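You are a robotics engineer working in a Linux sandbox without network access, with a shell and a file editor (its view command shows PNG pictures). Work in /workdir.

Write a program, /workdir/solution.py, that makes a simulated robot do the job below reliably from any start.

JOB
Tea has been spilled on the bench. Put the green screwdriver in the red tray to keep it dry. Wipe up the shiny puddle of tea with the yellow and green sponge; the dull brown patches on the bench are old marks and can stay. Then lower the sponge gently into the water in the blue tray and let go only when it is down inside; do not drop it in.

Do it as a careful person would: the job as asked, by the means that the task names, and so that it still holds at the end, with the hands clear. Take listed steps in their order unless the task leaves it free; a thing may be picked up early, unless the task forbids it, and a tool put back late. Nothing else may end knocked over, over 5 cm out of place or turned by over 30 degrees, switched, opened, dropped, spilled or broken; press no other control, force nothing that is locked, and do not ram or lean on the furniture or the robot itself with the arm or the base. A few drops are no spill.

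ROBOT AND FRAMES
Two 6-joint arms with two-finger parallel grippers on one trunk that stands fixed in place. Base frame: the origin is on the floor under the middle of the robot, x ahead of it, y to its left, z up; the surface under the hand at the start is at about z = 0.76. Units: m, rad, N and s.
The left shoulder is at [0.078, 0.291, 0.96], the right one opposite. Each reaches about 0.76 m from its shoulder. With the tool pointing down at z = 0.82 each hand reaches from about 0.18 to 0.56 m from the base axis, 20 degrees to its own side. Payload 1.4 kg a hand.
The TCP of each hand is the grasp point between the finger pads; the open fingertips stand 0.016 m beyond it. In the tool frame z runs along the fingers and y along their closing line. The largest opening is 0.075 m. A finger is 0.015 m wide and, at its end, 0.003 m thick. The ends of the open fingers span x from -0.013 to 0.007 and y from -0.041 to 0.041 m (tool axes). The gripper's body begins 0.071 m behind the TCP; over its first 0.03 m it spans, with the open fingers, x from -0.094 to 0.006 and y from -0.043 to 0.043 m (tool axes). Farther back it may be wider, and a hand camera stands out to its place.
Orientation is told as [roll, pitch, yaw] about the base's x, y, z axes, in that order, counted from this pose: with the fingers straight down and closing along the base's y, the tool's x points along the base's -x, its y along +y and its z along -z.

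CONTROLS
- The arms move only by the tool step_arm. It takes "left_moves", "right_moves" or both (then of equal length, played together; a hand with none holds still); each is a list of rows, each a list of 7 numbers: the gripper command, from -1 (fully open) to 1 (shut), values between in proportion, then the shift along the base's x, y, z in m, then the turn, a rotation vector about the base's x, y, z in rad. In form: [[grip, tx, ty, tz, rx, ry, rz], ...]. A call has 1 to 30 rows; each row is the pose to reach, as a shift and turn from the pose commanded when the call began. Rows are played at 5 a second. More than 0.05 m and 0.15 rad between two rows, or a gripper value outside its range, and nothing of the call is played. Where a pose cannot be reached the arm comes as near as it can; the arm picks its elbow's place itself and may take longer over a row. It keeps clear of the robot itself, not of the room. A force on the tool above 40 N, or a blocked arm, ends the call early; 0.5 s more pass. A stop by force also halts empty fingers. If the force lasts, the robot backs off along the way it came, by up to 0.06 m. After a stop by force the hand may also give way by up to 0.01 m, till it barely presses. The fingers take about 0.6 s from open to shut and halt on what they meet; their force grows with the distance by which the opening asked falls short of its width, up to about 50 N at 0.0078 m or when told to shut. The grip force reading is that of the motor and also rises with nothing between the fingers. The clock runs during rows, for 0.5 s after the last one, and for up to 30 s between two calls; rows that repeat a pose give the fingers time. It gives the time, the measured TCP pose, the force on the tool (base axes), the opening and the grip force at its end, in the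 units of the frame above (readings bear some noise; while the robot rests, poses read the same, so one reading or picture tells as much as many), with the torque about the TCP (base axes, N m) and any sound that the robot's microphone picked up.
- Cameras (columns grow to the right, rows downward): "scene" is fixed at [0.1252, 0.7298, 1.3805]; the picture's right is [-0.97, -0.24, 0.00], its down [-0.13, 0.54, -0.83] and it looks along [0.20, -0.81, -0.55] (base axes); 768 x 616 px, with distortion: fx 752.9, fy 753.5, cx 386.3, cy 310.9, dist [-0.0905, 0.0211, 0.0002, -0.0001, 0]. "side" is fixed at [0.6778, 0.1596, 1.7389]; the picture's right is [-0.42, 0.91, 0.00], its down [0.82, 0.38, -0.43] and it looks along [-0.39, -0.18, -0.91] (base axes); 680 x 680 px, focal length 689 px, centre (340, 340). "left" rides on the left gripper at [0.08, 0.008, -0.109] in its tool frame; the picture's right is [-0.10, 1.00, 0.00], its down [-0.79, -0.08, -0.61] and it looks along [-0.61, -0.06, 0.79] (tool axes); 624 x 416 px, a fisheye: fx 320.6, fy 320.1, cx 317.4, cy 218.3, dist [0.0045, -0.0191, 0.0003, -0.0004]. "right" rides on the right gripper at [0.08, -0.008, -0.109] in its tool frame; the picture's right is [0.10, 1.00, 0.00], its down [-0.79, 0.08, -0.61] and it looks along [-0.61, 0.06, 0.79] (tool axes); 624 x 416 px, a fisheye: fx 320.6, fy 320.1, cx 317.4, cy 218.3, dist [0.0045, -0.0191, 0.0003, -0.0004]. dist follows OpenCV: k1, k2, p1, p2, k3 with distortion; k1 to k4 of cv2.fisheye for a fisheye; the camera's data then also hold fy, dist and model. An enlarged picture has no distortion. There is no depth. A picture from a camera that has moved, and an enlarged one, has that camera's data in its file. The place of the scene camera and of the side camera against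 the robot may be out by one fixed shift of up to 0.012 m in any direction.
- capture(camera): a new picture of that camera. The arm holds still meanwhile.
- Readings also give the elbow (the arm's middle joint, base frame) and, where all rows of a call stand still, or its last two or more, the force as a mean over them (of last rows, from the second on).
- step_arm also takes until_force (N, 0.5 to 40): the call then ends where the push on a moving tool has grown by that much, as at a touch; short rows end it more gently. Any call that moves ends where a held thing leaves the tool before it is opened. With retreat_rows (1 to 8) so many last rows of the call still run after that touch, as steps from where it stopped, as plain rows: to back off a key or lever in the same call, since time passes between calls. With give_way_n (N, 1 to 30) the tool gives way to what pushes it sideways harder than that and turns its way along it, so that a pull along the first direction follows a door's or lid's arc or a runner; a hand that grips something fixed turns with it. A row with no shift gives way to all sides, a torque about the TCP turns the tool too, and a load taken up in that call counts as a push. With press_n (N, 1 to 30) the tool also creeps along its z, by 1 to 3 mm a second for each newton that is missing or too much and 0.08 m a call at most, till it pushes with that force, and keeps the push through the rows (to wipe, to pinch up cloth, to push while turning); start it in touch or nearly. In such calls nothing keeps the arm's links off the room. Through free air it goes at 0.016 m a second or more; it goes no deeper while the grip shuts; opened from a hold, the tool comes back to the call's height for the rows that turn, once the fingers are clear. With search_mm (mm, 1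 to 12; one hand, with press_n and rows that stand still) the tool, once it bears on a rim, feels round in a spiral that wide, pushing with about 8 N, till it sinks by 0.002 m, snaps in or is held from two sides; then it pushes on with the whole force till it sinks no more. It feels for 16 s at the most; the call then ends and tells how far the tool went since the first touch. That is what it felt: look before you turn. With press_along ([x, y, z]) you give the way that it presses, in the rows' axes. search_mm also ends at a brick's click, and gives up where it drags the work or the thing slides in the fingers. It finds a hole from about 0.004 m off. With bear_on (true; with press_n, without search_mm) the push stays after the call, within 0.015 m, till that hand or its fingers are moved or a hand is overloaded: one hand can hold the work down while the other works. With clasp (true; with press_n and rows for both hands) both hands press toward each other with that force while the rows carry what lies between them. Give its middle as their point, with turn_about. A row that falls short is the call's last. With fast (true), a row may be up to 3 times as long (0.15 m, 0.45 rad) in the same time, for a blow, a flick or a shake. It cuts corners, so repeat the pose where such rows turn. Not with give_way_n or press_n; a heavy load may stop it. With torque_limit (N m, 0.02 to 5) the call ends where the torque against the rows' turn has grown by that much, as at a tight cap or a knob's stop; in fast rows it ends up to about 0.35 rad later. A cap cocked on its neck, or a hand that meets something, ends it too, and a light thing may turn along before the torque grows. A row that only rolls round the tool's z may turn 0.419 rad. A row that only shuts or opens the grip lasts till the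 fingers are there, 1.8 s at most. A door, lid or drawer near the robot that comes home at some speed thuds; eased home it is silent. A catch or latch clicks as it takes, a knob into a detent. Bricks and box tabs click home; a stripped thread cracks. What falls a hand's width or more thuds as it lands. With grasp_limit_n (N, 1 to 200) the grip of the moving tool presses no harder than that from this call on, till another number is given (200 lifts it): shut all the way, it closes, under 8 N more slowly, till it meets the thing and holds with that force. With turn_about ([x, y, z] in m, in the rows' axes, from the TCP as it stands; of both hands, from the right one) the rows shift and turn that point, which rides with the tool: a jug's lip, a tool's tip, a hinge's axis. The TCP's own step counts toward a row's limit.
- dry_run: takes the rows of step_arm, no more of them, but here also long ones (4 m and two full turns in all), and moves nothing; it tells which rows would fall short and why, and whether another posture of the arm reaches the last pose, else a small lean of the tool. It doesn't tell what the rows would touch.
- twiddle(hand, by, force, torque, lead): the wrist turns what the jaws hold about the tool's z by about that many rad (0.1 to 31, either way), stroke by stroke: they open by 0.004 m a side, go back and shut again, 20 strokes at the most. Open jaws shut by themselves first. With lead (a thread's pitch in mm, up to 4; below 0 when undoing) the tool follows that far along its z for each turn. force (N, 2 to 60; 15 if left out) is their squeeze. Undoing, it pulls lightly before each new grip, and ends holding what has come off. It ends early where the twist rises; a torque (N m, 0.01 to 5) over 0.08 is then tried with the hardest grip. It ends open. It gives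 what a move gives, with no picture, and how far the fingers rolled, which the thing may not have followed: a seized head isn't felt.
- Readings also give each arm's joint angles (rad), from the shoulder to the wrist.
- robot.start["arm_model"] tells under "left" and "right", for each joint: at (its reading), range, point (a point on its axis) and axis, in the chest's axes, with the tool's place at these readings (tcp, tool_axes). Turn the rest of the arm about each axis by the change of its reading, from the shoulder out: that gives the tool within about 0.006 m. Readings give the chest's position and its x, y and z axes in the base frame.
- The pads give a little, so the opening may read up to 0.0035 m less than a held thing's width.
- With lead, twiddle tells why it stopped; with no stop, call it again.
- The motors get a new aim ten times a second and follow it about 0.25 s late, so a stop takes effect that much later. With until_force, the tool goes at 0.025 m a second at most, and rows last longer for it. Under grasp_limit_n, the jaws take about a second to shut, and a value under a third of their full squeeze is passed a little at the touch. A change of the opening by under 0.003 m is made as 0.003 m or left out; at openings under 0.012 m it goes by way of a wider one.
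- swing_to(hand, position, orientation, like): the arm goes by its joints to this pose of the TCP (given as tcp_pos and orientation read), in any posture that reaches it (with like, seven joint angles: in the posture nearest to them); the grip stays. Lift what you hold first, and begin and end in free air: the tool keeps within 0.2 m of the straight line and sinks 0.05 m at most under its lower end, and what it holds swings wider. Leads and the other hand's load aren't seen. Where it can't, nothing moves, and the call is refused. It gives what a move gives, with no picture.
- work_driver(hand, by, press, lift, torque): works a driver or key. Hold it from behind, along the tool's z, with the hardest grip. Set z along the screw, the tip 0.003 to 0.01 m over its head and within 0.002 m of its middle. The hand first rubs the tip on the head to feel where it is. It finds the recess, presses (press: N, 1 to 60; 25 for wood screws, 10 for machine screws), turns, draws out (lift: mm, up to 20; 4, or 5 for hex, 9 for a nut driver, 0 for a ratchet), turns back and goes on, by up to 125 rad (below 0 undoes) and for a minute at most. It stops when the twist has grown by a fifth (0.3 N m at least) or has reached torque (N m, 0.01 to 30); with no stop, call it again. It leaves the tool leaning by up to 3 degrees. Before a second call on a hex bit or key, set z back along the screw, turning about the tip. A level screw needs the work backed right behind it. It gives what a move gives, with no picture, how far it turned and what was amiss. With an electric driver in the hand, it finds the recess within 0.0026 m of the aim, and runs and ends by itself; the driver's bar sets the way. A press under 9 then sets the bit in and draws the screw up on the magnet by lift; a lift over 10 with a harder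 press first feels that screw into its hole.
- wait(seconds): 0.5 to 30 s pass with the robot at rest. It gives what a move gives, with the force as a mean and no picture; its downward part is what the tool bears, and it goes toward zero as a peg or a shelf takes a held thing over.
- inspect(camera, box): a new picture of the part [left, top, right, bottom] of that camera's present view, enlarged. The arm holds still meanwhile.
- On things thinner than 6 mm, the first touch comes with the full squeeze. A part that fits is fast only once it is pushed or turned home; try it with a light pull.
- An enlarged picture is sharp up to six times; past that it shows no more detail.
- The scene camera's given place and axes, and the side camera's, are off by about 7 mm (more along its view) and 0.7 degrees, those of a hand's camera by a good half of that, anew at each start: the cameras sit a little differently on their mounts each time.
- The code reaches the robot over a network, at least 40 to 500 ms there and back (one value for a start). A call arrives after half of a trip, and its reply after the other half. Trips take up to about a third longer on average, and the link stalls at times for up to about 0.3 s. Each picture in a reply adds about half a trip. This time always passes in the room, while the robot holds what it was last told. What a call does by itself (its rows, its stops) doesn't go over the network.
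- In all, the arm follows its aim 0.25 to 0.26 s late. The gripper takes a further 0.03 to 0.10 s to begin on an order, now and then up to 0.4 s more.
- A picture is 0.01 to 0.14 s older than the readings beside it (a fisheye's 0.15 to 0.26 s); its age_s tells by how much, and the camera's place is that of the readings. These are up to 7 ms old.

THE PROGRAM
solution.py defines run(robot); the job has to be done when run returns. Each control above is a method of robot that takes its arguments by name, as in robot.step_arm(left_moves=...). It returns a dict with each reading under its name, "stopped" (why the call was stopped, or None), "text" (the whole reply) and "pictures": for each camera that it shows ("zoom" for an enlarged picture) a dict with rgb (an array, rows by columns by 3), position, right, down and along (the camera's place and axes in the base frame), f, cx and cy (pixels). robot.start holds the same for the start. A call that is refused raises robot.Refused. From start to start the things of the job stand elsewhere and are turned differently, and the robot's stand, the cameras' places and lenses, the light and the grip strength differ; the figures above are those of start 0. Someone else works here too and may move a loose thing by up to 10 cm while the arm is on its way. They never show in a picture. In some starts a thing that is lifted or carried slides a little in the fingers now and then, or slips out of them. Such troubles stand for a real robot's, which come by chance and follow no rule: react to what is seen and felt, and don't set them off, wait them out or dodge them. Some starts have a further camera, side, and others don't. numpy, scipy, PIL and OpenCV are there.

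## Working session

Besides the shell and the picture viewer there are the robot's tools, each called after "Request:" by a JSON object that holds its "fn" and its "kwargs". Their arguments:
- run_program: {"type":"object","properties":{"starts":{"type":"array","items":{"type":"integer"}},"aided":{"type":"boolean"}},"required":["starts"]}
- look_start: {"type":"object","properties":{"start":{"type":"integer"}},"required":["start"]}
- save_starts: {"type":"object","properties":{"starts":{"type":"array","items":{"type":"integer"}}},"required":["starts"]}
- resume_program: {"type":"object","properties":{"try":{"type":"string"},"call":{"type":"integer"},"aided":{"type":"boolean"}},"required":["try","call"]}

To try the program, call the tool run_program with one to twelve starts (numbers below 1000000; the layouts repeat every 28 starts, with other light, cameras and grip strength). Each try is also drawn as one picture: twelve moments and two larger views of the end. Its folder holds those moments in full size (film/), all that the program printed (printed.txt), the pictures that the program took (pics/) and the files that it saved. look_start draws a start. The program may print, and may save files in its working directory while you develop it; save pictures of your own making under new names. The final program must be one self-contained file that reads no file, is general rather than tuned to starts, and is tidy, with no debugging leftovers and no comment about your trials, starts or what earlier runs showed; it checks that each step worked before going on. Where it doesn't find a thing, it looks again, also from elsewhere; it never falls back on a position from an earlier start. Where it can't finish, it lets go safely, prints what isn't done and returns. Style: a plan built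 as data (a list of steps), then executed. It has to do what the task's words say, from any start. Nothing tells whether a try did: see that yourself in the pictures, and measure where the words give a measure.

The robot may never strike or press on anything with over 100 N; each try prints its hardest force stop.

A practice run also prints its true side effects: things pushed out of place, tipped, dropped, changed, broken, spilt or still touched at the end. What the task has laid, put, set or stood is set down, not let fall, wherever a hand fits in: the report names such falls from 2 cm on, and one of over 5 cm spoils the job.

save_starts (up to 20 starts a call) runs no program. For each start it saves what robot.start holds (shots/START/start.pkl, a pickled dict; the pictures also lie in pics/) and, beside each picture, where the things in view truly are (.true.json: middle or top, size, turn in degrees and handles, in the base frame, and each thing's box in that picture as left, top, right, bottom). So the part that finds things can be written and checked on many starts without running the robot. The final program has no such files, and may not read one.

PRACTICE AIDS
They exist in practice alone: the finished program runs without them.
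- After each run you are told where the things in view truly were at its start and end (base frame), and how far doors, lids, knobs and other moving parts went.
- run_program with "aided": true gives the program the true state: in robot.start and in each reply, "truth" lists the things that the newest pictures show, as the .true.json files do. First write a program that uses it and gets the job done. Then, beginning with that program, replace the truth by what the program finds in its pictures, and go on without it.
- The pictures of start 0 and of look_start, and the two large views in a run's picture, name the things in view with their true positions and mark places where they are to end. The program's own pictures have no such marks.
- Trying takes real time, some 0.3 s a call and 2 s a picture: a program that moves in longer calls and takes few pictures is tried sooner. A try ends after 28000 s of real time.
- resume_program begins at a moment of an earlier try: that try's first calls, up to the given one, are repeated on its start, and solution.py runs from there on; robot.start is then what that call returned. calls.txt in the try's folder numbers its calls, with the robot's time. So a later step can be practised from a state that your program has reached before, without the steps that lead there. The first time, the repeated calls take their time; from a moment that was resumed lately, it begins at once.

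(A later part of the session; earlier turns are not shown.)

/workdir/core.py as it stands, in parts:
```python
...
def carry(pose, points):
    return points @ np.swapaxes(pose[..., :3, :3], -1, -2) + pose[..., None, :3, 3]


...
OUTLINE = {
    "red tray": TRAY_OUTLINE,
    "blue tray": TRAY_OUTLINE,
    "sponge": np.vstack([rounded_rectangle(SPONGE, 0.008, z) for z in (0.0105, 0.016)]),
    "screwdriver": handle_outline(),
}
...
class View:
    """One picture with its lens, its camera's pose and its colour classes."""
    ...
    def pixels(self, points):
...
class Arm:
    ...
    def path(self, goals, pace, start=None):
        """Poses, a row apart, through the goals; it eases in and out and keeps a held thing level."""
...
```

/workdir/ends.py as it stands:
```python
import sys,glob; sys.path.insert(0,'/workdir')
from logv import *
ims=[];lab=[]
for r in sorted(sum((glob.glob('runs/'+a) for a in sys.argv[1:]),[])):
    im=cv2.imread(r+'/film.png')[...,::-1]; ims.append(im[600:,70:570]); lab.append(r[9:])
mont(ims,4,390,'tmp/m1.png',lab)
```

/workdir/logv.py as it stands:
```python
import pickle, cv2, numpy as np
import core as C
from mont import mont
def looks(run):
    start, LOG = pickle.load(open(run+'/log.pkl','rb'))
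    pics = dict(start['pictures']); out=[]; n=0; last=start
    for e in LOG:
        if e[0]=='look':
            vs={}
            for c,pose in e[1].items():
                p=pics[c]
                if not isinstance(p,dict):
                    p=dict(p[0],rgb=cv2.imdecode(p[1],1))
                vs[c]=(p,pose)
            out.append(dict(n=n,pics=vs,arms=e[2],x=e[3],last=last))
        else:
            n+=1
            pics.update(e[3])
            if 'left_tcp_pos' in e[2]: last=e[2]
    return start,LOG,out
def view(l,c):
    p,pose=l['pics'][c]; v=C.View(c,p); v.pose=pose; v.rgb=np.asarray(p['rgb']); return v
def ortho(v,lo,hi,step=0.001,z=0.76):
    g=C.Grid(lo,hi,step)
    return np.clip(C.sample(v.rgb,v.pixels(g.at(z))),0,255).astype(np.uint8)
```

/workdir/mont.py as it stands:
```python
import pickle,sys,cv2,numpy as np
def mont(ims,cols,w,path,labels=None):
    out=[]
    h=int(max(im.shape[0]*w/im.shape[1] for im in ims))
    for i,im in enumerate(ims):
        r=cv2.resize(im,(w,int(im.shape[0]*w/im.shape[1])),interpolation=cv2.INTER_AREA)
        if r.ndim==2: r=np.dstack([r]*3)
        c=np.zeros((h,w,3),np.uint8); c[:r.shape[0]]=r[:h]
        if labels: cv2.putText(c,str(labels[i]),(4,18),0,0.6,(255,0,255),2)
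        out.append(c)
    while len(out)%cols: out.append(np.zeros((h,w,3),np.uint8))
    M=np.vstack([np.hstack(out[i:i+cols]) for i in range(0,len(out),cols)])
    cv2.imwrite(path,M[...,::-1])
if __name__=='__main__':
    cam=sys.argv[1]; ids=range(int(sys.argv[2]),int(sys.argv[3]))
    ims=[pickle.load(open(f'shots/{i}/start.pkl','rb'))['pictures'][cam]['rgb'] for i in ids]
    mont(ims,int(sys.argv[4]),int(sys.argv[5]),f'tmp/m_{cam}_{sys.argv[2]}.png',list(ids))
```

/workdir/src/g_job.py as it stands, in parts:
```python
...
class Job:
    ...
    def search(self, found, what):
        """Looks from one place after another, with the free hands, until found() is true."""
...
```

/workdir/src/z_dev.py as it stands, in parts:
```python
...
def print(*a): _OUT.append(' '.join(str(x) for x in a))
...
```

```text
truly, parts that move: lead plug turns from 0 (shut) to 75 (open) degrees: 0 at the start, 0 to 0 on the way, 0 at the end; lead cable turns from 0 (shut) to 75 (open) degrees: -0 at the start, -0 to -0 on the way, -0 at the end; lead plug turns from 0 (shut) to 75 (open) degrees: -0.1 at the start, -0.1 to -0.1 on the way, -0.1 at the end; crimping pliers handle turns from 0 (shut) to 32 (open) degrees: 0 at the start, 0 to 0 on the way, 0 at the end; lead plug turns from 0 (shut) to 75 (open) degrees: -0.1 at the start, -0.1 to -0.1 on the way, -0.1 at the end; lead cable turns from 0 (shut) to 75 (open) degrees: -0.1 at the start, -0.1 to -0.1 on the way, -0.1 at the end; lead cable turns from 0 (shut) to 75 (open) degrees: -0.1 at the start, -0.1 to -0.1 on the way, -0.1 at the end; lead cable turns from 0 (shut) to 75 (open) degrees: -0 at the start, -0 to -0 on the way, -0 at the end
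tea left cm2 0.0 t [217.4]

start 67: the program ran to its end; ended at 180 s after 116 calls; force stops 0; side effects: none; picture: runs/014_start67/film.png
truly, at the start (base frame, m): terminal screwdriver middle [0.252, -0.259, 0.768], turned -128.0 degrees; tray reject top [0.54, -0.01, 0.763], turned 0.0 degrees; sponge middle [0.322, 0.102, 0.776]; TO TEST tray middle [0.596, 0.211, 0.78], turned -133.0 degrees; lead plug middle [0.328, -0.131, 0.764], turned to 0.0 degrees (shut 0.0, open 75.0); lead cable middle [0.341, -0.182, 0.763], turned to -0.0 degrees (shut 0.0, open 75.0); output lead middle [0.358, -0.217, 0.763], turned -141.0 degrees; rubber band middle [0.371, -0.229, 0.761], turned -90.0 degrees; crimping pliers middle [0.467, -0.17, 0.766], turned 12.0 degrees; wire offcut middle [0.341, -0.276, 0.761], turned -90.0 degrees; wire offcut middle [0.352, -0.276, 0.761], turned -90.0 degrees; crimping pliers handle middle [0.471, -0.198, 0.766], turned to 0.0 degrees (shut 0.0, open 32.0); wire offcut middle [0.329, -0.291, 0.761], turned -90.0 degrees; lead plug middle [0.365, -0.3, 0.764], turned to -0.1 degrees (shut 0.0, open 75.0); wire offcut middle [0.317, -0.312, 0.761], turned -90.0 degrees; lead plug middle [0.351, -0.337, 0.764], turned to -0.1 degrees (shut 0.0, open 75.0)
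truly, at the end (base frame, m): terminal screwdriver middle [0.571, -0.016, 0.772], turned -45.0 degrees; tray reject top [0.541, -0.01, 0.763], turned 0.0 degrees; sponge middle [0.602, 0.21, 0.78]; TO TEST tray middle [0.596, 0.211, 0.78], turned -133.0 degrees; wire offcut middle [0.317, -0.312, 0.761], turned -90.0 degrees; wire offcut middle [0.31, -0.355, 0.761], turned -90.0 degrees; lead plug middle [0.351, -0.337, 0.764], turned to -0.1 degrees (shut 0.0, open 75.0); wire offcut middle [0.329, -0.291, 0.761], turned -90.0 degrees; wire offcut middle [0.341, -0.276, 0.761], turned -90.0 degrees; lead plug middle [0.365, -0.3, 0.764], turned to -0.1 degrees (shut 0.0, open 75.0); wire offcut middle [0.352, -0.276, 0.761], turned -90.0 degrees; lead cable middle [0.378, -0.352, 0.763], turned to -0.1 degrees (shut 0.0, open 75.0); lead cable middle [0.373, -0.385, 0.763], turned to -0.1 degrees (shut 0.0, open 75.0); output lead middle [0.399, -0.347, 0.762], turned -10.0 degrees; output lead middle [0.391, -0.389, 0.762], turned -153.0 degrees; lead plug middle [0.375, -0.42, 0.764], turned to -0.0 degrees (shut 0.0, open 75.0)
truly, parts that move: lead plug turns from 0 (shut) to 75 (open) degrees: 0 at the start, 0 to 0 on the way, 0 at the end; lead cable turns from 0 (shut) to 75 (open) degrees: -0 at the start, -0 to -0 on the way, -0 at the end; crimping pliers handle turns from 0 (shut) to 32 (open) degrees: 0 at the start, 0 to 0 on the way, 0 at the end; lead plug turns from 0 (shut) to 75 (open) degrees: -0.1 at the start, -0.1 to -0.1 on the way, -0.1 at the end; lead plug turns from 0 (shut) to 75 (open) degrees: -0.1 at the start, -0.1 to -0.1 on the way, -0.1 at the end; lead cable turns from 0 (shut) to 75 (open) degrees: -0.1 at the start, -0.1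 to -0.1 on the way, -0.1 at the end; lead cable turns from 0 (shut) to 75 (open) degrees: -0.1 at the start, -0.1 to -0.1 on the way, -0.1 at the end; lead plug turns from 0 (shut) to 75 (open) degrees: -0 at the start, -0 to -0 on the way, -0 at the end
tea left cm2 0.0 t [178.5]

start 68: the program ran to its end; ended at 174 s after 119 calls; force stops 0; side effects: none; picture: runs/014_start68/film.png
truly, at the start (base frame, m): terminal screwdriver middle [0.26, -0.23, 0.768], turned -77.0 degrees; tray reject top [0.54, -0.01, 0.763], turned 0.0 degrees; sponge middle [0.352, 0.243, 0.776]; TO TEST tray middle [0.53, 0.225, 0.78], turned -165.0 degrees; lead plug middle [0.328, -0.131, 0.764], turned to 0.0 degrees (shut 0.0, open 75.0); lead cable middle [0.341, -0.182, 0.763], turned to -0.0 degrees (shut 0.0, open 75.0); output lead middle [0.358, -0.217, 0.763], turned -141.0 degrees; rubber band middle [0.371, -0.229, 0.761], turned -90.0 degrees; wire offcut middle [0.34, -0.277, 0.761], turned -90.0 degrees; crimping pliers middle [0.467, -0.17, 0.766], turned 12.0 degrees; wire offcut middle [0.352, -0.276, 0.761], turned -90.0 degrees; wire offcut middle [0.329, -0.291, 0.761], turned -90.0 degrees; crimping pliers handle middle [0.471, -0.198, 0.766], turned to 0.0 degrees (shut 0.0, open 32.0); wire offcut middle [0.317, -0.312, 0.761], turned -90.0 degrees; lead plug middle [0.365, -0.301, 0.764], turned to -0.1 degrees (shut 0.0, open 75.0); REJECT tray middle [0.54, -0.01, 0.78], turned 0.0 degrees
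truly, at the end (base frame, m): terminal screwdriver middle [0.545, 0.002, 0.772], turned 137.0 degrees; tray reject top [0.539, -0.013, 0.763], turned 0.0 degrees; sponge middle [0.523, 0.215, 0.78]; TO TEST tray middle [0.53, 0.225, 0.78], turned -165.0 degrees; wire offcut middle [0.317, -0.312, 0.761], turned -90.0 degrees; wire offcut middle [0.31, -0.356, 0.761], turned -90.0 degrees; lead plug middle [0.351, -0.337, 0.764], turned to -0.1 degrees (shut 0.0, open 75.0); wire offcut middle [0.329, -0.291, 0.761], turned -90.0 degrees; lead plug middle [0.365, -0.301, 0.764], turned to -0.1 degrees (shut 0.0, open 75.0); wire offcut middle [0.34, -0.277, 0.761], turned -90.0 degrees; wire offcut middle [0.352, -0.276, 0.761], turned -90.0 degrees; lead cable middle [0.378, -0.352, 0.763], turned to -0.1 degrees (shut 0.0, open 75.0); lead cable middle [0.373, -0.385, 0.763], turned to -0.1 degrees (shut 0.0, open 75.0); output lead middle [0.399, -0.347, 0.762], turned -10.0 degrees; output lead middle [0.391, -0.389, 0.762], turned -153.0 degrees; lead plug middle [0.375, -0.42, 0.764], turned to -0.0 degrees (shut 0.0, open 75.0)
truly, parts that move: lead plug turns from 0 (shut) to 75 (open) degrees: 0 at the start, 0 to 0 on the way, 0 at the end; lead cable turns from 0 (shut) to 75 (open) degrees: -0 at the start, -0 to -0 on the way, -0 at the end; crimping pliers handle turns from 0 (shut) to 32 (open) degrees: 0 at the start, 0 to 0 on the way, 0 at the end; lead plug turns from 0 (shut) to 75 (open) degrees: -0.1 at the start, -0.1 to -0.1 on the way, -0.1 at the end; lead plug turns from 0 (shut) to 75 (open) degrees: -0.1 at the start, -0.1 to -0.1 on the way, -0.1 at the end; lead cable turns from 0 (shut) to 75 (open) degrees: -0.1 at the start, -0.1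 to -0.1 on the way, -0.1 at the end; lead cable turns from 0 (shut) to 75 (open) degrees: -0.1 at the start, -0.1 to -0.1 on the way, -0.1 at the end; lead plug turns from 0 (shut) to 75 (open) degrees: -0 at the start, -0 to -0 on the way, -0 at the end
tea left cm2 0.0 t [173.4]

start 69: the program ran to its end; ended at 147 s after 117 calls; force stops 0; side effects: none; picture: runs/014_start69/film.png
truly, at the start (base frame, m): terminal screwdriver middle [0.314, -0.107, 0.768], turned 95.0 degrees; tray reject top [0.64, -0.01, 0.763], turned 0.0 degrees; sponge middle [0.381, 0.216, 0.776]; TO TEST tray middle [0.627, 0.186, 0.78], turned 160.0 degrees; wired led driver middle [0.334, -0.499, 0.77], turned 15.0 degrees; wired led driver middle [0.369, -0.488, 0.77], turned 16.0 degrees; output lead middle [0.342, -0.54, 0.774], turned 15.0 degrees; wired led driver middle [0.405, -0.477, 0.77], turned 16.0 degrees; output lead middle [0.379, -0.529, 0.774], turned 16.0 degrees; wired led driver middle [0.436, -0.456, 0.77], turned 16.0 degrees; output lead middle [0.412, -0.52, 0.773], turned 16.0 degrees; wire offcut middle [0.41, -0.356, 0.761], turned -90.0 degrees; lead cable middle [0.365, -0.571, 0.773], turned to 1.1 degrees (shut 0.0, open 75.0); lead cable middle [0.405, -0.556, 0.775], turned to 1.8 degrees (shut 0.0, open 75.0); output lead middle [0.441, -0.5, 0.774], turned 16.0 degrees; wire offcut middle [0.417, -0.312, 0.761], turned -90.0 degrees
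truly, at the end (base frame, m): terminal screwdriver middle [0.648, 0.016, 0.772], turned 20.0 degrees; tray reject top [0.633, -0.014, 0.763], turned 0.0 degrees; sponge middle [0.622, 0.192, 0.78]; TO TEST tray middle [0.627, 0.186, 0.78], turned 160.0 degrees; wire offcut middle [0.41, -0.356, 0.761], turned -90.0 degrees; wire offcut middle [0.417, -0.312, 0.761], turned -90.0 degrees; wire offcut middle [0.429, -0.291, 0.761], turned -90.0 degrees; wire offcut middle [0.44, -0.277, 0.761], turned -90.0 degrees; lead plug middle [0.451, -0.337, 0.764], turned to -0.1 degrees (shut 0.0, open 75.0); wire offcut middle [0.452, -0.276, 0.761], turned -90.0 degrees; wired led driver middle [0.334, -0.499, 0.77], turned 15.0 degrees; wired led driver middle [0.369, -0.488, 0.77], turned 16.0 degrees; lead plug middle [0.465, -0.301, 0.764], turned to -0.1 degrees (shut 0.0, open 75.0); wired led driver middle [0.405, -0.477, 0.77], turned 16.0 degrees; terminal release button middle [0.332, -0.523, 0.779], slid to -0.0 (shut 0.0, open 0.002); terminal release button middle [0.368, -0.513, 0.779], slid to -0.0 (shut 0.0, open 0.002)
truly, parts that move: lead cable turns from 0 (shut) to 75 (open) degrees: 1.1 at the start, 1.1 to 1.1 on the way, 1.1 at the end; lead cable turns from 0 (shut) to 75 (open) degrees: 1.8 at the start, 1.8 to 1.8 on the way, 1.8 at the end; lead plug turns from 0 (shut) to 75 (open) degrees: -0.1 at the start, -0.1 to -0.1 on the way, -0.1 at the end; lead plug turns from 0 (shut) to 75 (open) degrees: -0.1 at the start, -0.1 to -0.1 on the way, -0.1 at the end; lead cable turns from 0 (shut) to 75 (open) degrees: -0.1 at the start, -0.1 to -0 on the way, -0 at the end; terminal release button slides from 0 (shut) to 2 (open) mm: -0 at the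 start, -0 to -0 on the way, -0 at the end; lead cable turns from 0 (shut) to 75 (open) degrees: -0 at the start, -0 to -0 on the way, -0 at the end; lead plug turns from 0 (shut) to 75 (open) degrees: 0 at the start, 0 to 0 on the way, 0 at the end
tea left cm2 0.0 t [147.0]

start 70: the program ran to its end; ended at 158 s after 120 calls; force stops 0; side effects: none; picture: runs/014_start70/film.png
truly, at the start (base frame, m): terminal screwdriver middle [0.314, -0.245, 0.768], turned -39.0 degrees; tray reject top [0.621, -0.069, 0.763], turned 174.0 degrees; sponge middle [0.336, 0.15, 0.776]; TO TEST tray middle [0.539, 0.13, 0.78], turned -3.0 degrees; lead plug middle [0.378, -0.181, 0.764], turned to 0.0 degrees (shut 0.0, open 75.0); lead cable middle [0.391, -0.232, 0.763], turned to -0.0 degrees (shut 0.0, open 75.0); output lead middle [0.408, -0.267, 0.763], turned -141.0 degrees; rubber band middle [0.421, -0.279, 0.761], turned -90.0 degrees; wire offcut middle [0.391, -0.326, 0.761], turned -90.0 degrees; wire offcut middle [0.402, -0.326, 0.761], turned -90.0 degrees; wire offcut middle [0.379, -0.341, 0.761], turned -90.0 degrees; crimping pliers middle [0.517, -0.22, 0.766], turned 12.0 degrees; wire offcut middle [0.367, -0.362, 0.761], turned -90.0 degrees; lead plug middle [0.415, -0.35, 0.764], turned to -0.1 degrees (shut 0.0, open 75.0); crimping pliers handle middle [0.521, -0.248, 0.766], turned to 0.0 degrees (shut 0.0, open 32.0); lead plug middle [0.401, -0.387, 0.764], turned to -0.1 degrees (shut 0.0, open 75.0)
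truly, at the end (base frame, m): terminal screwdriver middle [0.606, -0.055, 0.772], turned 130.0 degrees; tray reject top [0.621, -0.069, 0.763], turned 174.0 degrees; sponge middle [0.545, 0.129, 0.78]; TO TEST tray middle [0.539, 0.13, 0.78], turned -3.0 degrees; wire offcut middle [0.367, -0.362, 0.761], turned -90.0 degrees; wire offcut middle [0.379, -0.341, 0.761], turned -90.0 degrees; wire offcut middle [0.391, -0.326, 0.761], turned -90.0 degrees; wire offcut middle [0.402, -0.326, 0.761], turned -90.0 degrees; wire offcut middle [0.36, -0.405, 0.761], turned -90.0 degrees; lead plug middle [0.415, -0.35, 0.764], turned to -0.1 degrees (shut 0.0, open 75.0); lead plug middle [0.401, -0.387, 0.764], turned to -0.1 degrees (shut 0.0, open 75.0); output lead middle [0.408, -0.267, 0.763], turned -141.0 degrees; lead cable middle [0.391, -0.232, 0.763], turned to -0.0 degrees (shut 0.0, open 75.0); rubber band middle [0.421, -0.279, 0.761], turned -90.0 degrees; lead cable middle [0.428, -0.402, 0.763], turned to -0.1 degrees (shut 0.0, open 75.0); lead plug middle [0.378, -0.181, 0.764], turned to 0.0 degrees (shut 0.0, open 75.0)
truly, parts that move: lead plug turns from 0 (shut) to 75 (open) degrees: 0 at the start, 0 to 0 on the way, 0 at the end; lead cable turns from 0 (shut) to 75 (open) degrees: -0 at the start, -0 to -0 on the way, -0 at the end; lead plug turns from 0 (shut) to 75 (open) degrees: -0.1 at the start, -0.1 to -0.1 on the way, -0.1 at the end; crimping pliers handle turns from 0 (shut) to 32 (open) degrees: 0 at the start, 0 to 0 on the way, 0 at the end; lead plug turns from 0 (shut) to 75 (open) degrees: -0.1 at the start, -0.1 to -0.1 on the way, -0.1 at the end; lead cable turns from 0 (shut) to 75 (open) degrees: -0 at the start, -0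 to -0 on the way, -0 at the end; lead cable turns from 0 (shut) to 75 (open) degrees: -0.1 at the start, -0.1 to -0.1 on the way, -0.1 at the end; flat nose pliers handle turns from 0 (shut) to 32 (open) degrees: -0 at the start, -0 to -0 on the way, -0 at the end
tea left cm2 0.0 t [157.5]

start 71: the program ran to its end; ended at 231 s after 136 calls; force stops 0; side effects: none; picture: runs/014_start71/film.png
truly, at the start (base frame, m): terminal screwdriver middle [0.254, -0.217, 0.768], turned -151.0 degrees; tray reject top [0.558, -0.001, 0.763], turned 3.0 degrees; sponge middle [0.342, 0.237, 0.776]; TO TEST tray middle [0.543, 0.224, 0.78], turned -91.0 degrees; lead plug middle [0.328, -0.131, 0.764], turned to 0.0 degrees (shut 0.0, open 75.0); lead cable middle [0.341, -0.182, 0.763], turned to -0.0 degrees (shut 0.0, open 75.0); output lead middle [0.358, -0.217, 0.763], turned -141.0 degrees; rubber band middle [0.371, -0.229, 0.761], turned -90.0 degrees; crimping pliers middle [0.467, -0.17, 0.766], turned 12.0 degrees; wire offcut middle [0.34, -0.277, 0.761], turned -90.0 degrees; wire offcut middle [0.352, -0.276, 0.761], turned -90.0 degrees; wire offcut middle [0.329, -0.291, 0.761], turned -90.0 degrees; crimping pliers handle middle [0.471, -0.198, 0.766], turned to 0.0 degrees (shut 0.0, open 32.0); wire offcut middle [0.317, -0.312, 0.761], turned -90.0 degrees; lead plug middle [0.365, -0.301, 0.764], turned to -0.1 degrees (shut 0.0, open 75.0); lead plug middle [0.351, -0.337, 0.764], turned to -0.1 degrees (shut 0.0, open 75.0)
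truly, at the end (base frame, m): terminal screwdriver middle [0.589, -0.008, 0.772], turned -39.0 degrees; tray reject top [0.557, -0.005, 0.763], turned 5.0 degrees; sponge middle [0.548, 0.247, 0.78]; TO TEST tray middle [0.543, 0.224, 0.78], turned -91.0 degrees; wire offcut middle [0.31, -0.356, 0.761], turned -90.0 degrees; wire offcut middle [0.317, -0.312, 0.761], turned -90.0 degrees; lead plug middle [0.351, -0.337, 0.764], turned to -0.1 degrees (shut 0.0, open 75.0); wire offcut middle [0.329, -0.291, 0.761], turned -90.0 degrees; lead plug middle [0.365, -0.301, 0.764], turned to -0.1 degrees (shut 0.0, open 75.0); wire offcut middle [0.34, -0.277, 0.761], turned -90.0 degrees; lead cable middle [0.378, -0.352, 0.763], turned to -0.1 degrees (shut 0.0, open 75.0); wire offcut middle [0.352, -0.276, 0.761], turned -90.0 degrees; lead cable middle [0.373, -0.385, 0.763], turned to -0.1 degrees (shut 0.0, open 75.0); output lead middle [0.399, -0.347, 0.762], turned -10.0 degrees; output lead middle [0.391, -0.389, 0.762], turned -153.0 degrees; wired led driver middle [0.336, -0.456, 0.77], turned 16.0 degrees
truly, parts that move: lead plug turns from 0 (shut) to 75 (open) degrees: 0 at the start, 0 to 0 on the way, 0 at the end; lead cable turns from 0 (shut) to 75 (open) degrees: -0 at the start, -0 to -0 on the way, -0 at the end; crimping pliers handle turns from 0 (shut) to 32 (open) degrees: 0 at the start, 0 to 0 on the way, 0 at the end; lead plug turns from 0 (shut) to 75 (open) degrees: -0.1 at the start, -0.1 to -0.1 on the way, -0.1 at the end; lead plug turns from 0 (shut) to 75 (open) degrees: -0.1 at the start, -0.1 to -0.1 on the way, -0.1 at the end; lead cable turns from 0 (shut) to 75 (open) degrees: -0.1 at the start, -0.1 to -0.1 on the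 way, -0.1 at the end; lead cable turns from 0 (shut) to 75 (open) degrees: -0.1 at the start, -0.1 to -0.1 on the way, -0.1 at the end; lead plug turns from 0 (shut) to 75 (open) degrees: -0 at the start, -0 to -0 on the way, -0 at the end
Setback: the screwdriver has moved / tea left cm2 0.0 t [228.5]
```

```bash
cd /workdir; cat events.py; python3 events.py 'runs/014_*' 2>&1 | cut -c1-220; python3 ends.py 'runs/014_*'; grep -h "held est" runs/014_start71/dev.txt | sed 's/.*held est/held est/' | cut -c1-140
```

```text
import pickle, numpy as np, sys, glob
def events(run):
    s,L=pickle.load(open(run+'/log.pkl','rb')); n=0; out=[]; last={t['name']:t for t in s.get('truth') or []}; held=set(); gap=9; plug=None
    for t in s.get('truth') or []:
        if t['name']=='lead plug' and (plug is None or t['centre'][1]>plug[1]): plug=np.array(t['centre'])
    for e in L:
        if e[0]=='look': continue
        n+=1
        if e[0]=='step_arm' and 'grasp_limit_n' in e[1]: held.add('sponge' if e[1]['grasp_limit_n']<20 else 'terminal screwdriver')
        for t in e[2].get('truth') or []:
            k=t['name']
            if k=='sponge' and plug is not None and t['centre'][2]<0.79:
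                c=np.array(t['corners'])[:,:2]; p=np.vstack([np.linspace(a,b,20) for a,b in zip(c,np.roll(c,1,0))])
                gap=min(gap,np.linalg.norm(p-plug[:2],axis=1).min())
            if k in('tray reject','TO TEST tray','sponge','terminal screwdriver') and k not in held:
                p=np.array(t.get('top') or t['centre']); q=last.get(k)
                if q is not None and np.linalg.norm(p-np.array(q.get('top') or q['centre']))>0.012: out.append(f"#{n} {k[:8]} {((p-np.array(q.get('top') or q['centre']))*1000).round()}")
                last[k]=t
    return out,gap
if __name__=='__main__':
    for r in sorted(sum((glob.glob('runs/'+a) for a in sys.argv[1:]),[])):
        o,g=events(r); txt=open(r+'/dev.txt').read().split('\n')
        print(r[5:],f'plug gap {g*1000:.0f}',*o,'|',' '.join(l.replace(' ','').replace('.',',').replace('touch','t') for l in txt if l.startswith(('touch','lag'))))
held est [ 0.259 -0.253  0.845] tilt [ 1. -0.] true [0.258, -0.259, 0.844] [0.835, 0.853] 1
held est [0.581 0.006 0.865] tilt [-0. 24.] true [0.584, -0.005, 0.862] [0.85, 0.873] 24
held est [0.583 0.003 0.827] tilt [ 0. 24.] true [0.586, -0.008, 0.823] [0.812, 0.835] 24
held est [0.59  0.007 0.779] tilt [ 0. 26.] true [0.593, -0.005, 0.776] [0.765, 0.787] 25
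held est [0.336 0.249 0.854] tilt [1. 1.] true [0.339, 0.238, 0.852] 0.87 
held est [0.324 0.073 0.866] tilt [-0.  0.] true [0.324, 0.066, 0.863] 0.881 
held est [0.333 0.146 0.87 ] tilt [ 0. -1.] true [0.333, 0.138, 0.866] 0.884 
held est [0.544 0.259 0.867] tilt [ 1. -0.] true [0.544, 0.248, 0.865] 0.883 
held est [0.544 0.258 0.831] tilt [-0.  0.] true [0.544, 0.248, 0.829] 0.846 
held est [0.549 0.257 0.778] tilt [ 1. -0.] true [0.548, 0.247, 0.78] 0.796 Traceback (most recent call last):
  File "/workdir/ends.py", line 6, in <module>
    mont(ims,4,390,'tmp/m1.png',lab)
    ~~~~^^^^^^^^^^^^^^^^^^^^^^^^^^^^
  File "/workdir/mont.py", line 4, in mont
    h=int(max(im.shape[0]*w/im.shape[1] for im in ims))
          ~~~^^^^^^^^^^^^^^^^^^^^^^^^^^^^^^^^^^^^^^^^^
ValueError: max() iterable argument is empty
```

View /workdir/tmp/m1.png

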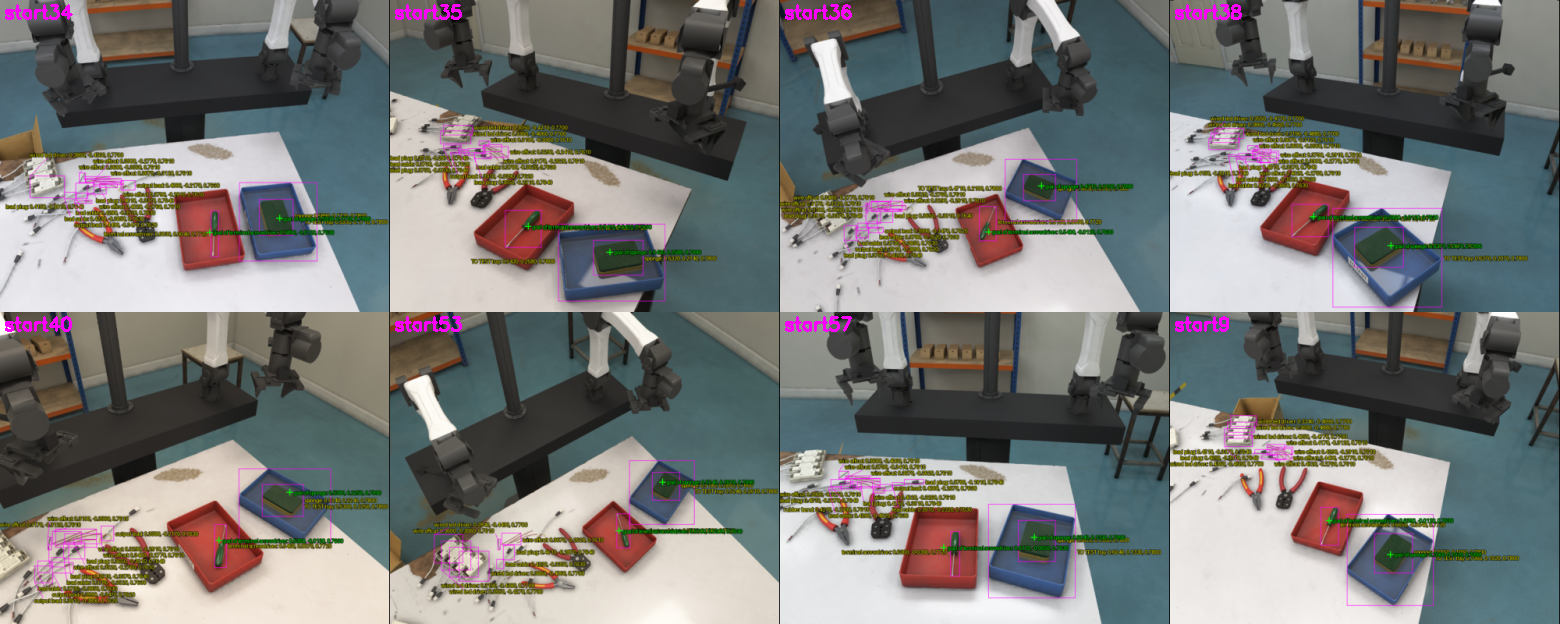

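```bash
cd /workdir; python3 events.py '014_*' 2>&1 | cut -c1-220; python3 ends.py '014_*'
cat > tmp/t_slide.py <<'EOF'
import sys,glob,re,numpy as np
for r in sorted(sum((glob.glob('runs/'+a) for a in sys.argv[1:]),[])):
    out=[]
    for l in open(r+'/dev.txt'):
        m=re.search(r'held est \[(.*?)\] tilt \[(.*?)\] true \[(.*?)\] (\[.*?\]|\S+) ?(\S*)',l)
        if m:
            e=np.array(m[1].split(),float); t=np.array(m[3].split(','),float); tl=np.array(m[2].split(),float)
            d=((e-t)*1000).round().astype(int)
            out.append(f"{d[0]},{d[1]},{d[2]}"+(f"/{np.hypot(*tl)-float(m[5] or 0):.0f}" ))
    print(r[5:],' '.join(out))
EOF
python3 tmp/t_slide.py '01[234]_*'
```

```text
014_start60 plug gap 52 | t[-1,3,-4,] t[7,5,7,] t[2,-5,-4,] lag[-8,-12,] t[4,-6,-5,] lag[-8,-11,] t[10,3,3,]
014_start61 plug gap 41 | t[-3,4,-1,] t[10,-5,4,] t[4,-5,-0,] lag[10,4,] t[3,-3,-1,] lag[10,3,] t[6,1,-3,]
014_start62 plug gap 58 | t[2,2,-5,] t[6,5,7,] t[4,-4,-3,] lag[-7,-11,] t[5,-5,-3,] lag[-6,-11,] t[8,0,-4,]
014_start63 plug gap 52 | t[-1,3,-3,] t[11,-4,4,] t[2,-3,-1,] lag[3,-13,] t[4,-5,-0,] lag[3,-12,] t[5,1,-2,]
014_start64 plug gap 39 | t[1,1,-0,] t[3,2,3,] t[2,-3,-1,] lag[7,-12,] t[3,-5,-2,] lag[7,-11,] t[5,0,-2,]
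014_start65 plug gap 53 | t[2,0,-4,] t[7,1,6,] t[5,-2,-2,] lag[-2,-11,] t[5,-7,-2,] lag[-3,-11,] t[4,-2,-5,]
014_start66 plug gap 44 | t[0,2,-4,] t[9,5,3,] t[3,-5,0,] lag[-3,-12,] t[3,-6,-0,] lag[-3,-13,] t[8,1,-5,]
014_start67 plug gap 42 | t[1,0,0,] t[9,3,3,] t[2,-4,0,] lag[11,5,] t[4,-6,-1,] lag[10,4,] t[5,3,1,]
014_start68 plug gap 56 | t[-1,-1,-5,] t[8,5,7,] t[3,-3,-0,] lag[2,-14,] t[3,-4,-0,] lag[2,-13,] t[4,-1,0,]
014_start69 plug gap 9000 | t[0,0,-7,] t[9,6,9,] t[4,-4,-0,] lag[-7,-10,] t[6,-6,-1,] lag[-9,-11,] t[8,1,-0,]
014_start70 plug gap 54 | t[-0,1,1,] t[6,-1,1,] t[4,-7,-0,] lag[-8,-7,] t[3,-7,-0,] lag[-9,-8,] t[7,-1,-2,]
014_start71 plug gap 54 #12 terminal [ 10. -41.   0.] | t[1,1,-1,] t[8,5,5,] t[4,-5,-1,] lag[-2,-10,] t[3,-5,-2,] lag[-4,-11,] t[6,3,-1,]
012_start32 -3,6,3/-1 -5,4,3/1 -5,3,3/1 -5,3,3/1 0,5,3/2 7,6,-3/2 3,6,3/1 4,6,2/2 4,5,2/1 5,5,-3/2
012_start33 0,1,1/-1 -3,0,3/-2 -3,0,4/-2 -2,0,2/1 -1,2,3/1 1,6,0/1 -1,2,5/1 -2,3,4/2 -2,3,3/0 0,3,-1/1
012_start44 6,-5,1/-1 3,-2,0/0 2,-2,0/0 1,-3,0/1 -1,-1,2/1 3,-4,1/1 2,-1,3/1 5,0,1/1 4,0,1/1 5,-1,-2/0
012_start51 0,6,1/-1 -12,2,7/-1 -12,2,5/-1 -13,2,5/-1 0,7,3/1 0,6,3/1 0,5,3/1 1,6,2/1 2,7,2/0 2,7,-3/2
012_start53 3,3,4/-1 -2,3,5/-0 -2,4,5/-0 -5,6,0/2 4,8,2/1 3,6,2/1 6,6,1/9 4,6,2/1 5,5,1/10 4,6,1/1 5,5,0/10 5,6,2/1 5,6,0/9 5,6,2/1 5,6,0/10 5,7,2/1 4,3,-3/2 5,3,0/0 7,4,-3/0
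012_start9 0,-9,1/0 -9,-4,6/1 -9,-5,6/1 -11,-5,4/1 1,-1,1/2 1,-3,1/1 2,-1,3/7 3,-3,1/0 2,-3,3/6 2,-3,1/1 3,-3,2/6 2,-2,0/1 3,-2,1/7 2,-2,0/0 2,1,0/6 2,0,-1/6 3,1,-2/7
013_start34 0,2,2/0 -11,5,9/1 -10,5,8/0 -11,5,7/0 -2,4,3/1 -2,5,3/1 -2,6,3/1 -4,8,3/1 -3,9,3/0 -1,7,-2/1
013_start35 -3,0,2/0 -6,1,5/-1 -5,0,5/-1 -6,0,4/0 -5,4,1/1 -4,2,2/1 -4,2,1/1 -1,5,0/0 0,5,0/0 -1,5,-4/0
013_start36 -3,3,2/0 0,2,1/0 -1,2,2/1 0,3,2/0 1,9,-1/1 0,5,0/1 1,5,-1/1 2,6,-1/2 2,6,-2/1 2,6,-4/1
013_start38 -3,2,0/-1 -7,3,5/0 -8,3,5/0 -7,3,4/1 -6,5,2/1 -7,7,3/4 -5,6,-1/0 -1,8,0/2 -1,8,0/6 0,7,-2/7
013_start40 1,-2,1/-1 2,-10,6/0 2,-9,7/1 2,-10,5/0 1,-1,-1/2 2,-4,1/2 2,-2,0/1 3,-2,-1/2 3,-2,-1/0 3,-3,-5/1
013_start53 4,4,3/-1 0,3,4/1 0,3,4/0 0,3,3/0 3,9,-1/1 2,7,-1/1 5,8,-1/0 5,5,-5/1 6,6,-2/1 6,6,-5/1
013_start57 -3,-5,1/-1 -14,-4,10/0 -15,-5,9/0 -15,-5,8/-1 0,1,-1/2 1,2,-3/1 -1,1,0/1 0,0,-1/1 0,-1,-1/0 1,0,-6/1
013_start9 -1,-9,2/0 -10,-4,7/1 -11,-4,6/2 -13,-4,5/2 2,-2,1/1 2,-3,2/1 3,-1,2/1 3,-1,0/6 4,0,0/6 4,-1,-2/7
014_start60 -5,5,4/-1 -8,1,6/-1 -8,0,6/0 -8,0,5/0 3,6,4/2 4,6,-1/3 -5,5,9/1 -3,5,7/1 -4,5,7/0 -2,4,2/2
014_start61 3,2,1/-1 -2,0,5/-2 -2,0,5/-2 -3,0,4/1 1,1,1/1 0,3,3/1 0,1,0/2 0,2,0/2 0,3,0/1 1,2,-4/0
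014_start62 3,4,0/0 -3,0,5/0 -3,1,6/0 -2,1,4/0 4,3,1/1 3,3,1/1 4,3,3/1 4,4,0/1 4,5,-1/0 6,4,-3/1
014_start63 1,2,2/0 -2,1,6/-1 -2,1,6/-2 -2,1,5/1 2,2,3/1 0,1,2/2 1,2,2/0 2,2,1/0 2,3,1/0 3,2,-3/1
014_start64 -1,1,2/0 2,5,2/0 0,4,3/0 1,4,2/0 -6,8,1/0 -4,5,1/1 -6,6,6/1 -3,4,-1/2 -3,5,-1/0 -3,4,-3/0
014_start65 -1,1,1/0 -14,4,6/1 -13,4,6/1 -14,4,5/1 -2,8,0/1 -1,6,2/1 -1,7,2/1 0,8,0/5 0,8,1/6 0,8,-1/7
014_start66 0,1,1/-1 -3,-2,4/1 -3,-1,3/-0 -3,-2,3/0 1,2,4/1 0,5,5/4 2,2,3/0 2,4,2/2 3,4,2/6 4,3,-1/7
014_start67 4,0,0/0 5,4,1/1 4,4,1/1 4,5,1/1 3,5,3/2 2,3,4/1 4,5,3/1 1,10,3/1 1,9,3/1 2,9,0/1
014_start68 1,0,0/0 -1,-3,5/1 -2,-2,6/2 -1,-2,5/2 -3,2,1/1 -2,-2,3/2 -1,-1,3/1 -1,2,2/2 -1,2,2/1 0,1,-1/1
014_start69 -1,-6,0/0 -15,-3,7/-2 -15,-5,7/-1 -16,-4,5/-2 2,1,3/0 2,2,3/1 3,3,3/1 4,3,2/1 4,2,2/1 6,4,-2/2
014_start70 -1,-2,2/0 -1,-3,0/0 1,-3,0/-1 1,-3,-1/0 -1,2,3/2 -1,1,4/1 0,3,1/1 1,3,1/1 1,3,0/1 2,3,-3/1
014_start71 1,6,1/0 -3,11,3/0 -3,11,4/0 -3,12,3/1 -3,11,2/1 0,7,3/0 0,8,4/1 0,11,2/1 0,10,2/0 1,10,-2/1
```

View /workdir/tmp/m1.png

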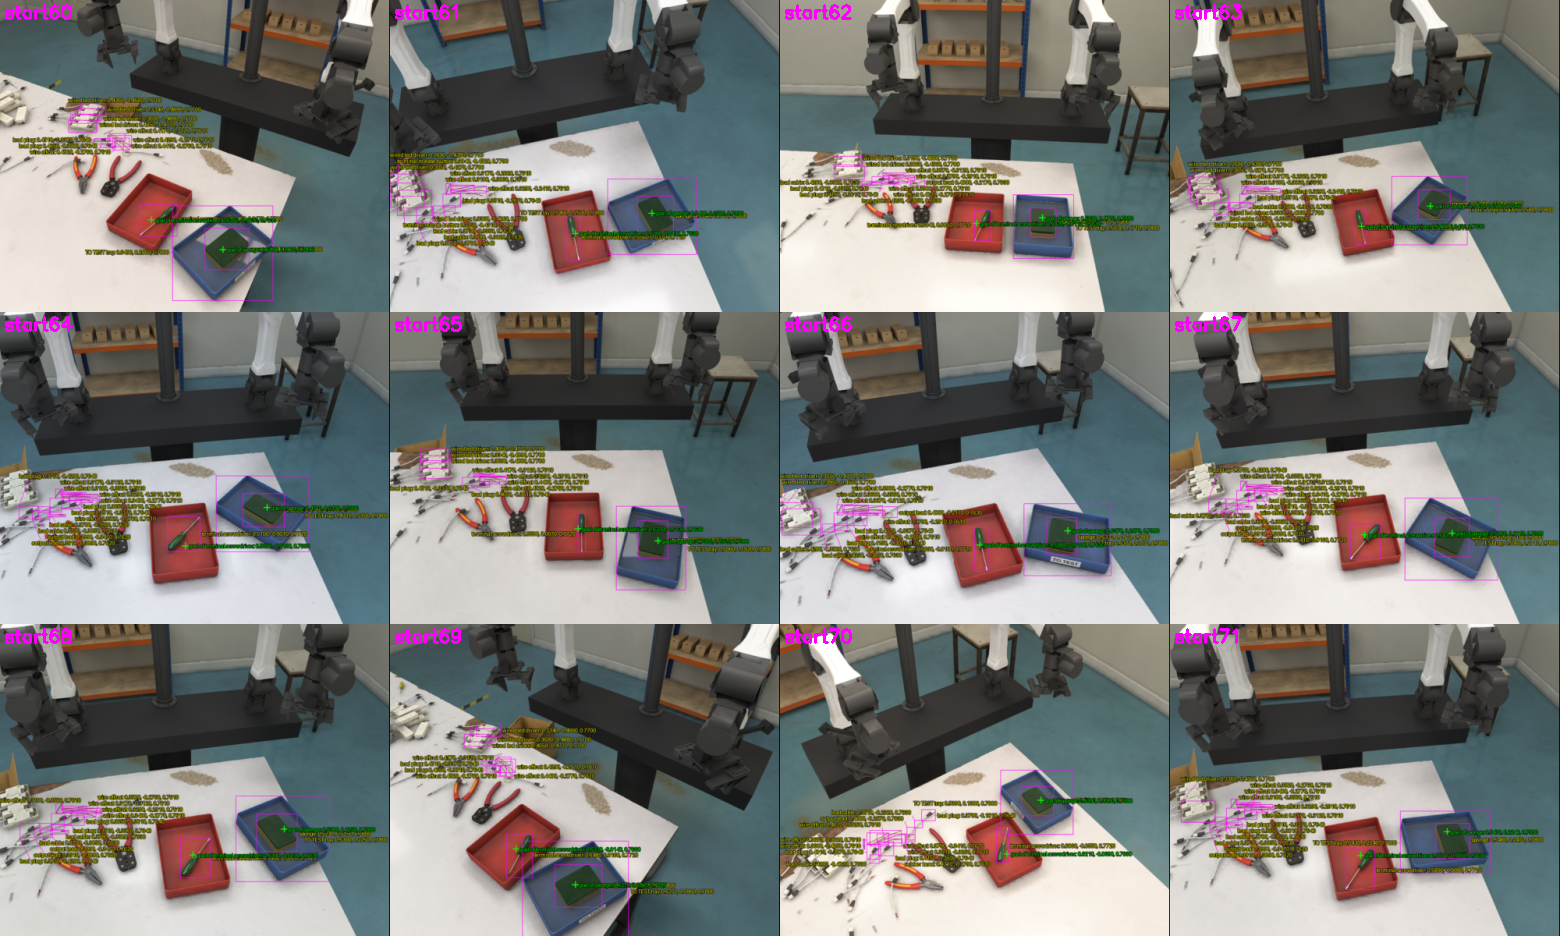

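```bash
cd /workdir; cat tmp/t_held.py; cat > tmp/t_held2.py <<'EOF'
import sys,pickle,numpy as np,cv2
sys.path.insert(0,'/workdir')
from core import *
from mont import mont
ims=[];lab=[]
for run in sys.argv[2:]:
    s,L=pickle.load(open('runs/'+run+'/log.pkl','rb')); last={}; k=0
    for e in L:
        if e[0]=='capture':
            for c,(meta,png) in e[3].items(): last[c]=dict(meta,rgb=cv2.imdecode(png,1))
        if e[0]=='look':
            for h,(pose,hold,load) in e[2].items():
                if load==sys.argv[1] and h in e[1]:
                    k+=1
                    if k not in (1,2,4): continue
                    v=View(h,last[h]); v.pose=e[1][h]
                    im=cv2.resize(last[h]['rgb'][:,:,::-1].copy(),None,fx=1.5,fy=1.5,interpolation=cv2.INTER_CUBIC)
                    for u in v.pixels(carry(pose@hold,OUTLINE[load])): cv2.circle(im,tuple((u*1.5).astype(int)),1,(255,0,255),-1)
                    ims.append(im[120:,170:780]); lab.append(run[4:]+f' {k}')
mont(ims,3,520,'tmp/m1.png',lab)
EOF
python3 tmp/t_held2.py sponge 014_start65 014_start66 014_start61; cp tmp/m1.png tmp/m2.png; python3 tmp/t_held2.py screwdriver 014_start65 014_start69 014_start71
```

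```text
import sys; sys.path.insert(0,'/workdir')
from logv import *
thing=sys.argv[1]; N=int(sys.argv[2]); ims=[];lab=[]
for run in sys.argv[3:]:
    s,L,ls=looks('runs/'+run); row=[]
    for l in ls:
        for h,(pose,hold,load) in l['arms'].items():
            if load==thing and h in l['pics']:
                v=view(l,h); im=v.rgb[90:330,170:430] if thing=='screwdriver' else v.rgb[20:400,90:510]
                row.append(((255*(im/255.)**0.7).astype(np.uint8),f"{run[9:]} {l['n']}"))
    idx=np.unique(np.linspace(0,len(row)-1,N).round().astype(int)) if row else []
    row=[row[i] for i in idx]; row+=[(np.zeros((240,260,3),np.uint8),'')]*(N-len(row))
    ims+=[r[0] for r in row]; lab+=[r[1] for r in row]
mont(ims,2*N,190,'tmp/m1.png',lab)
```

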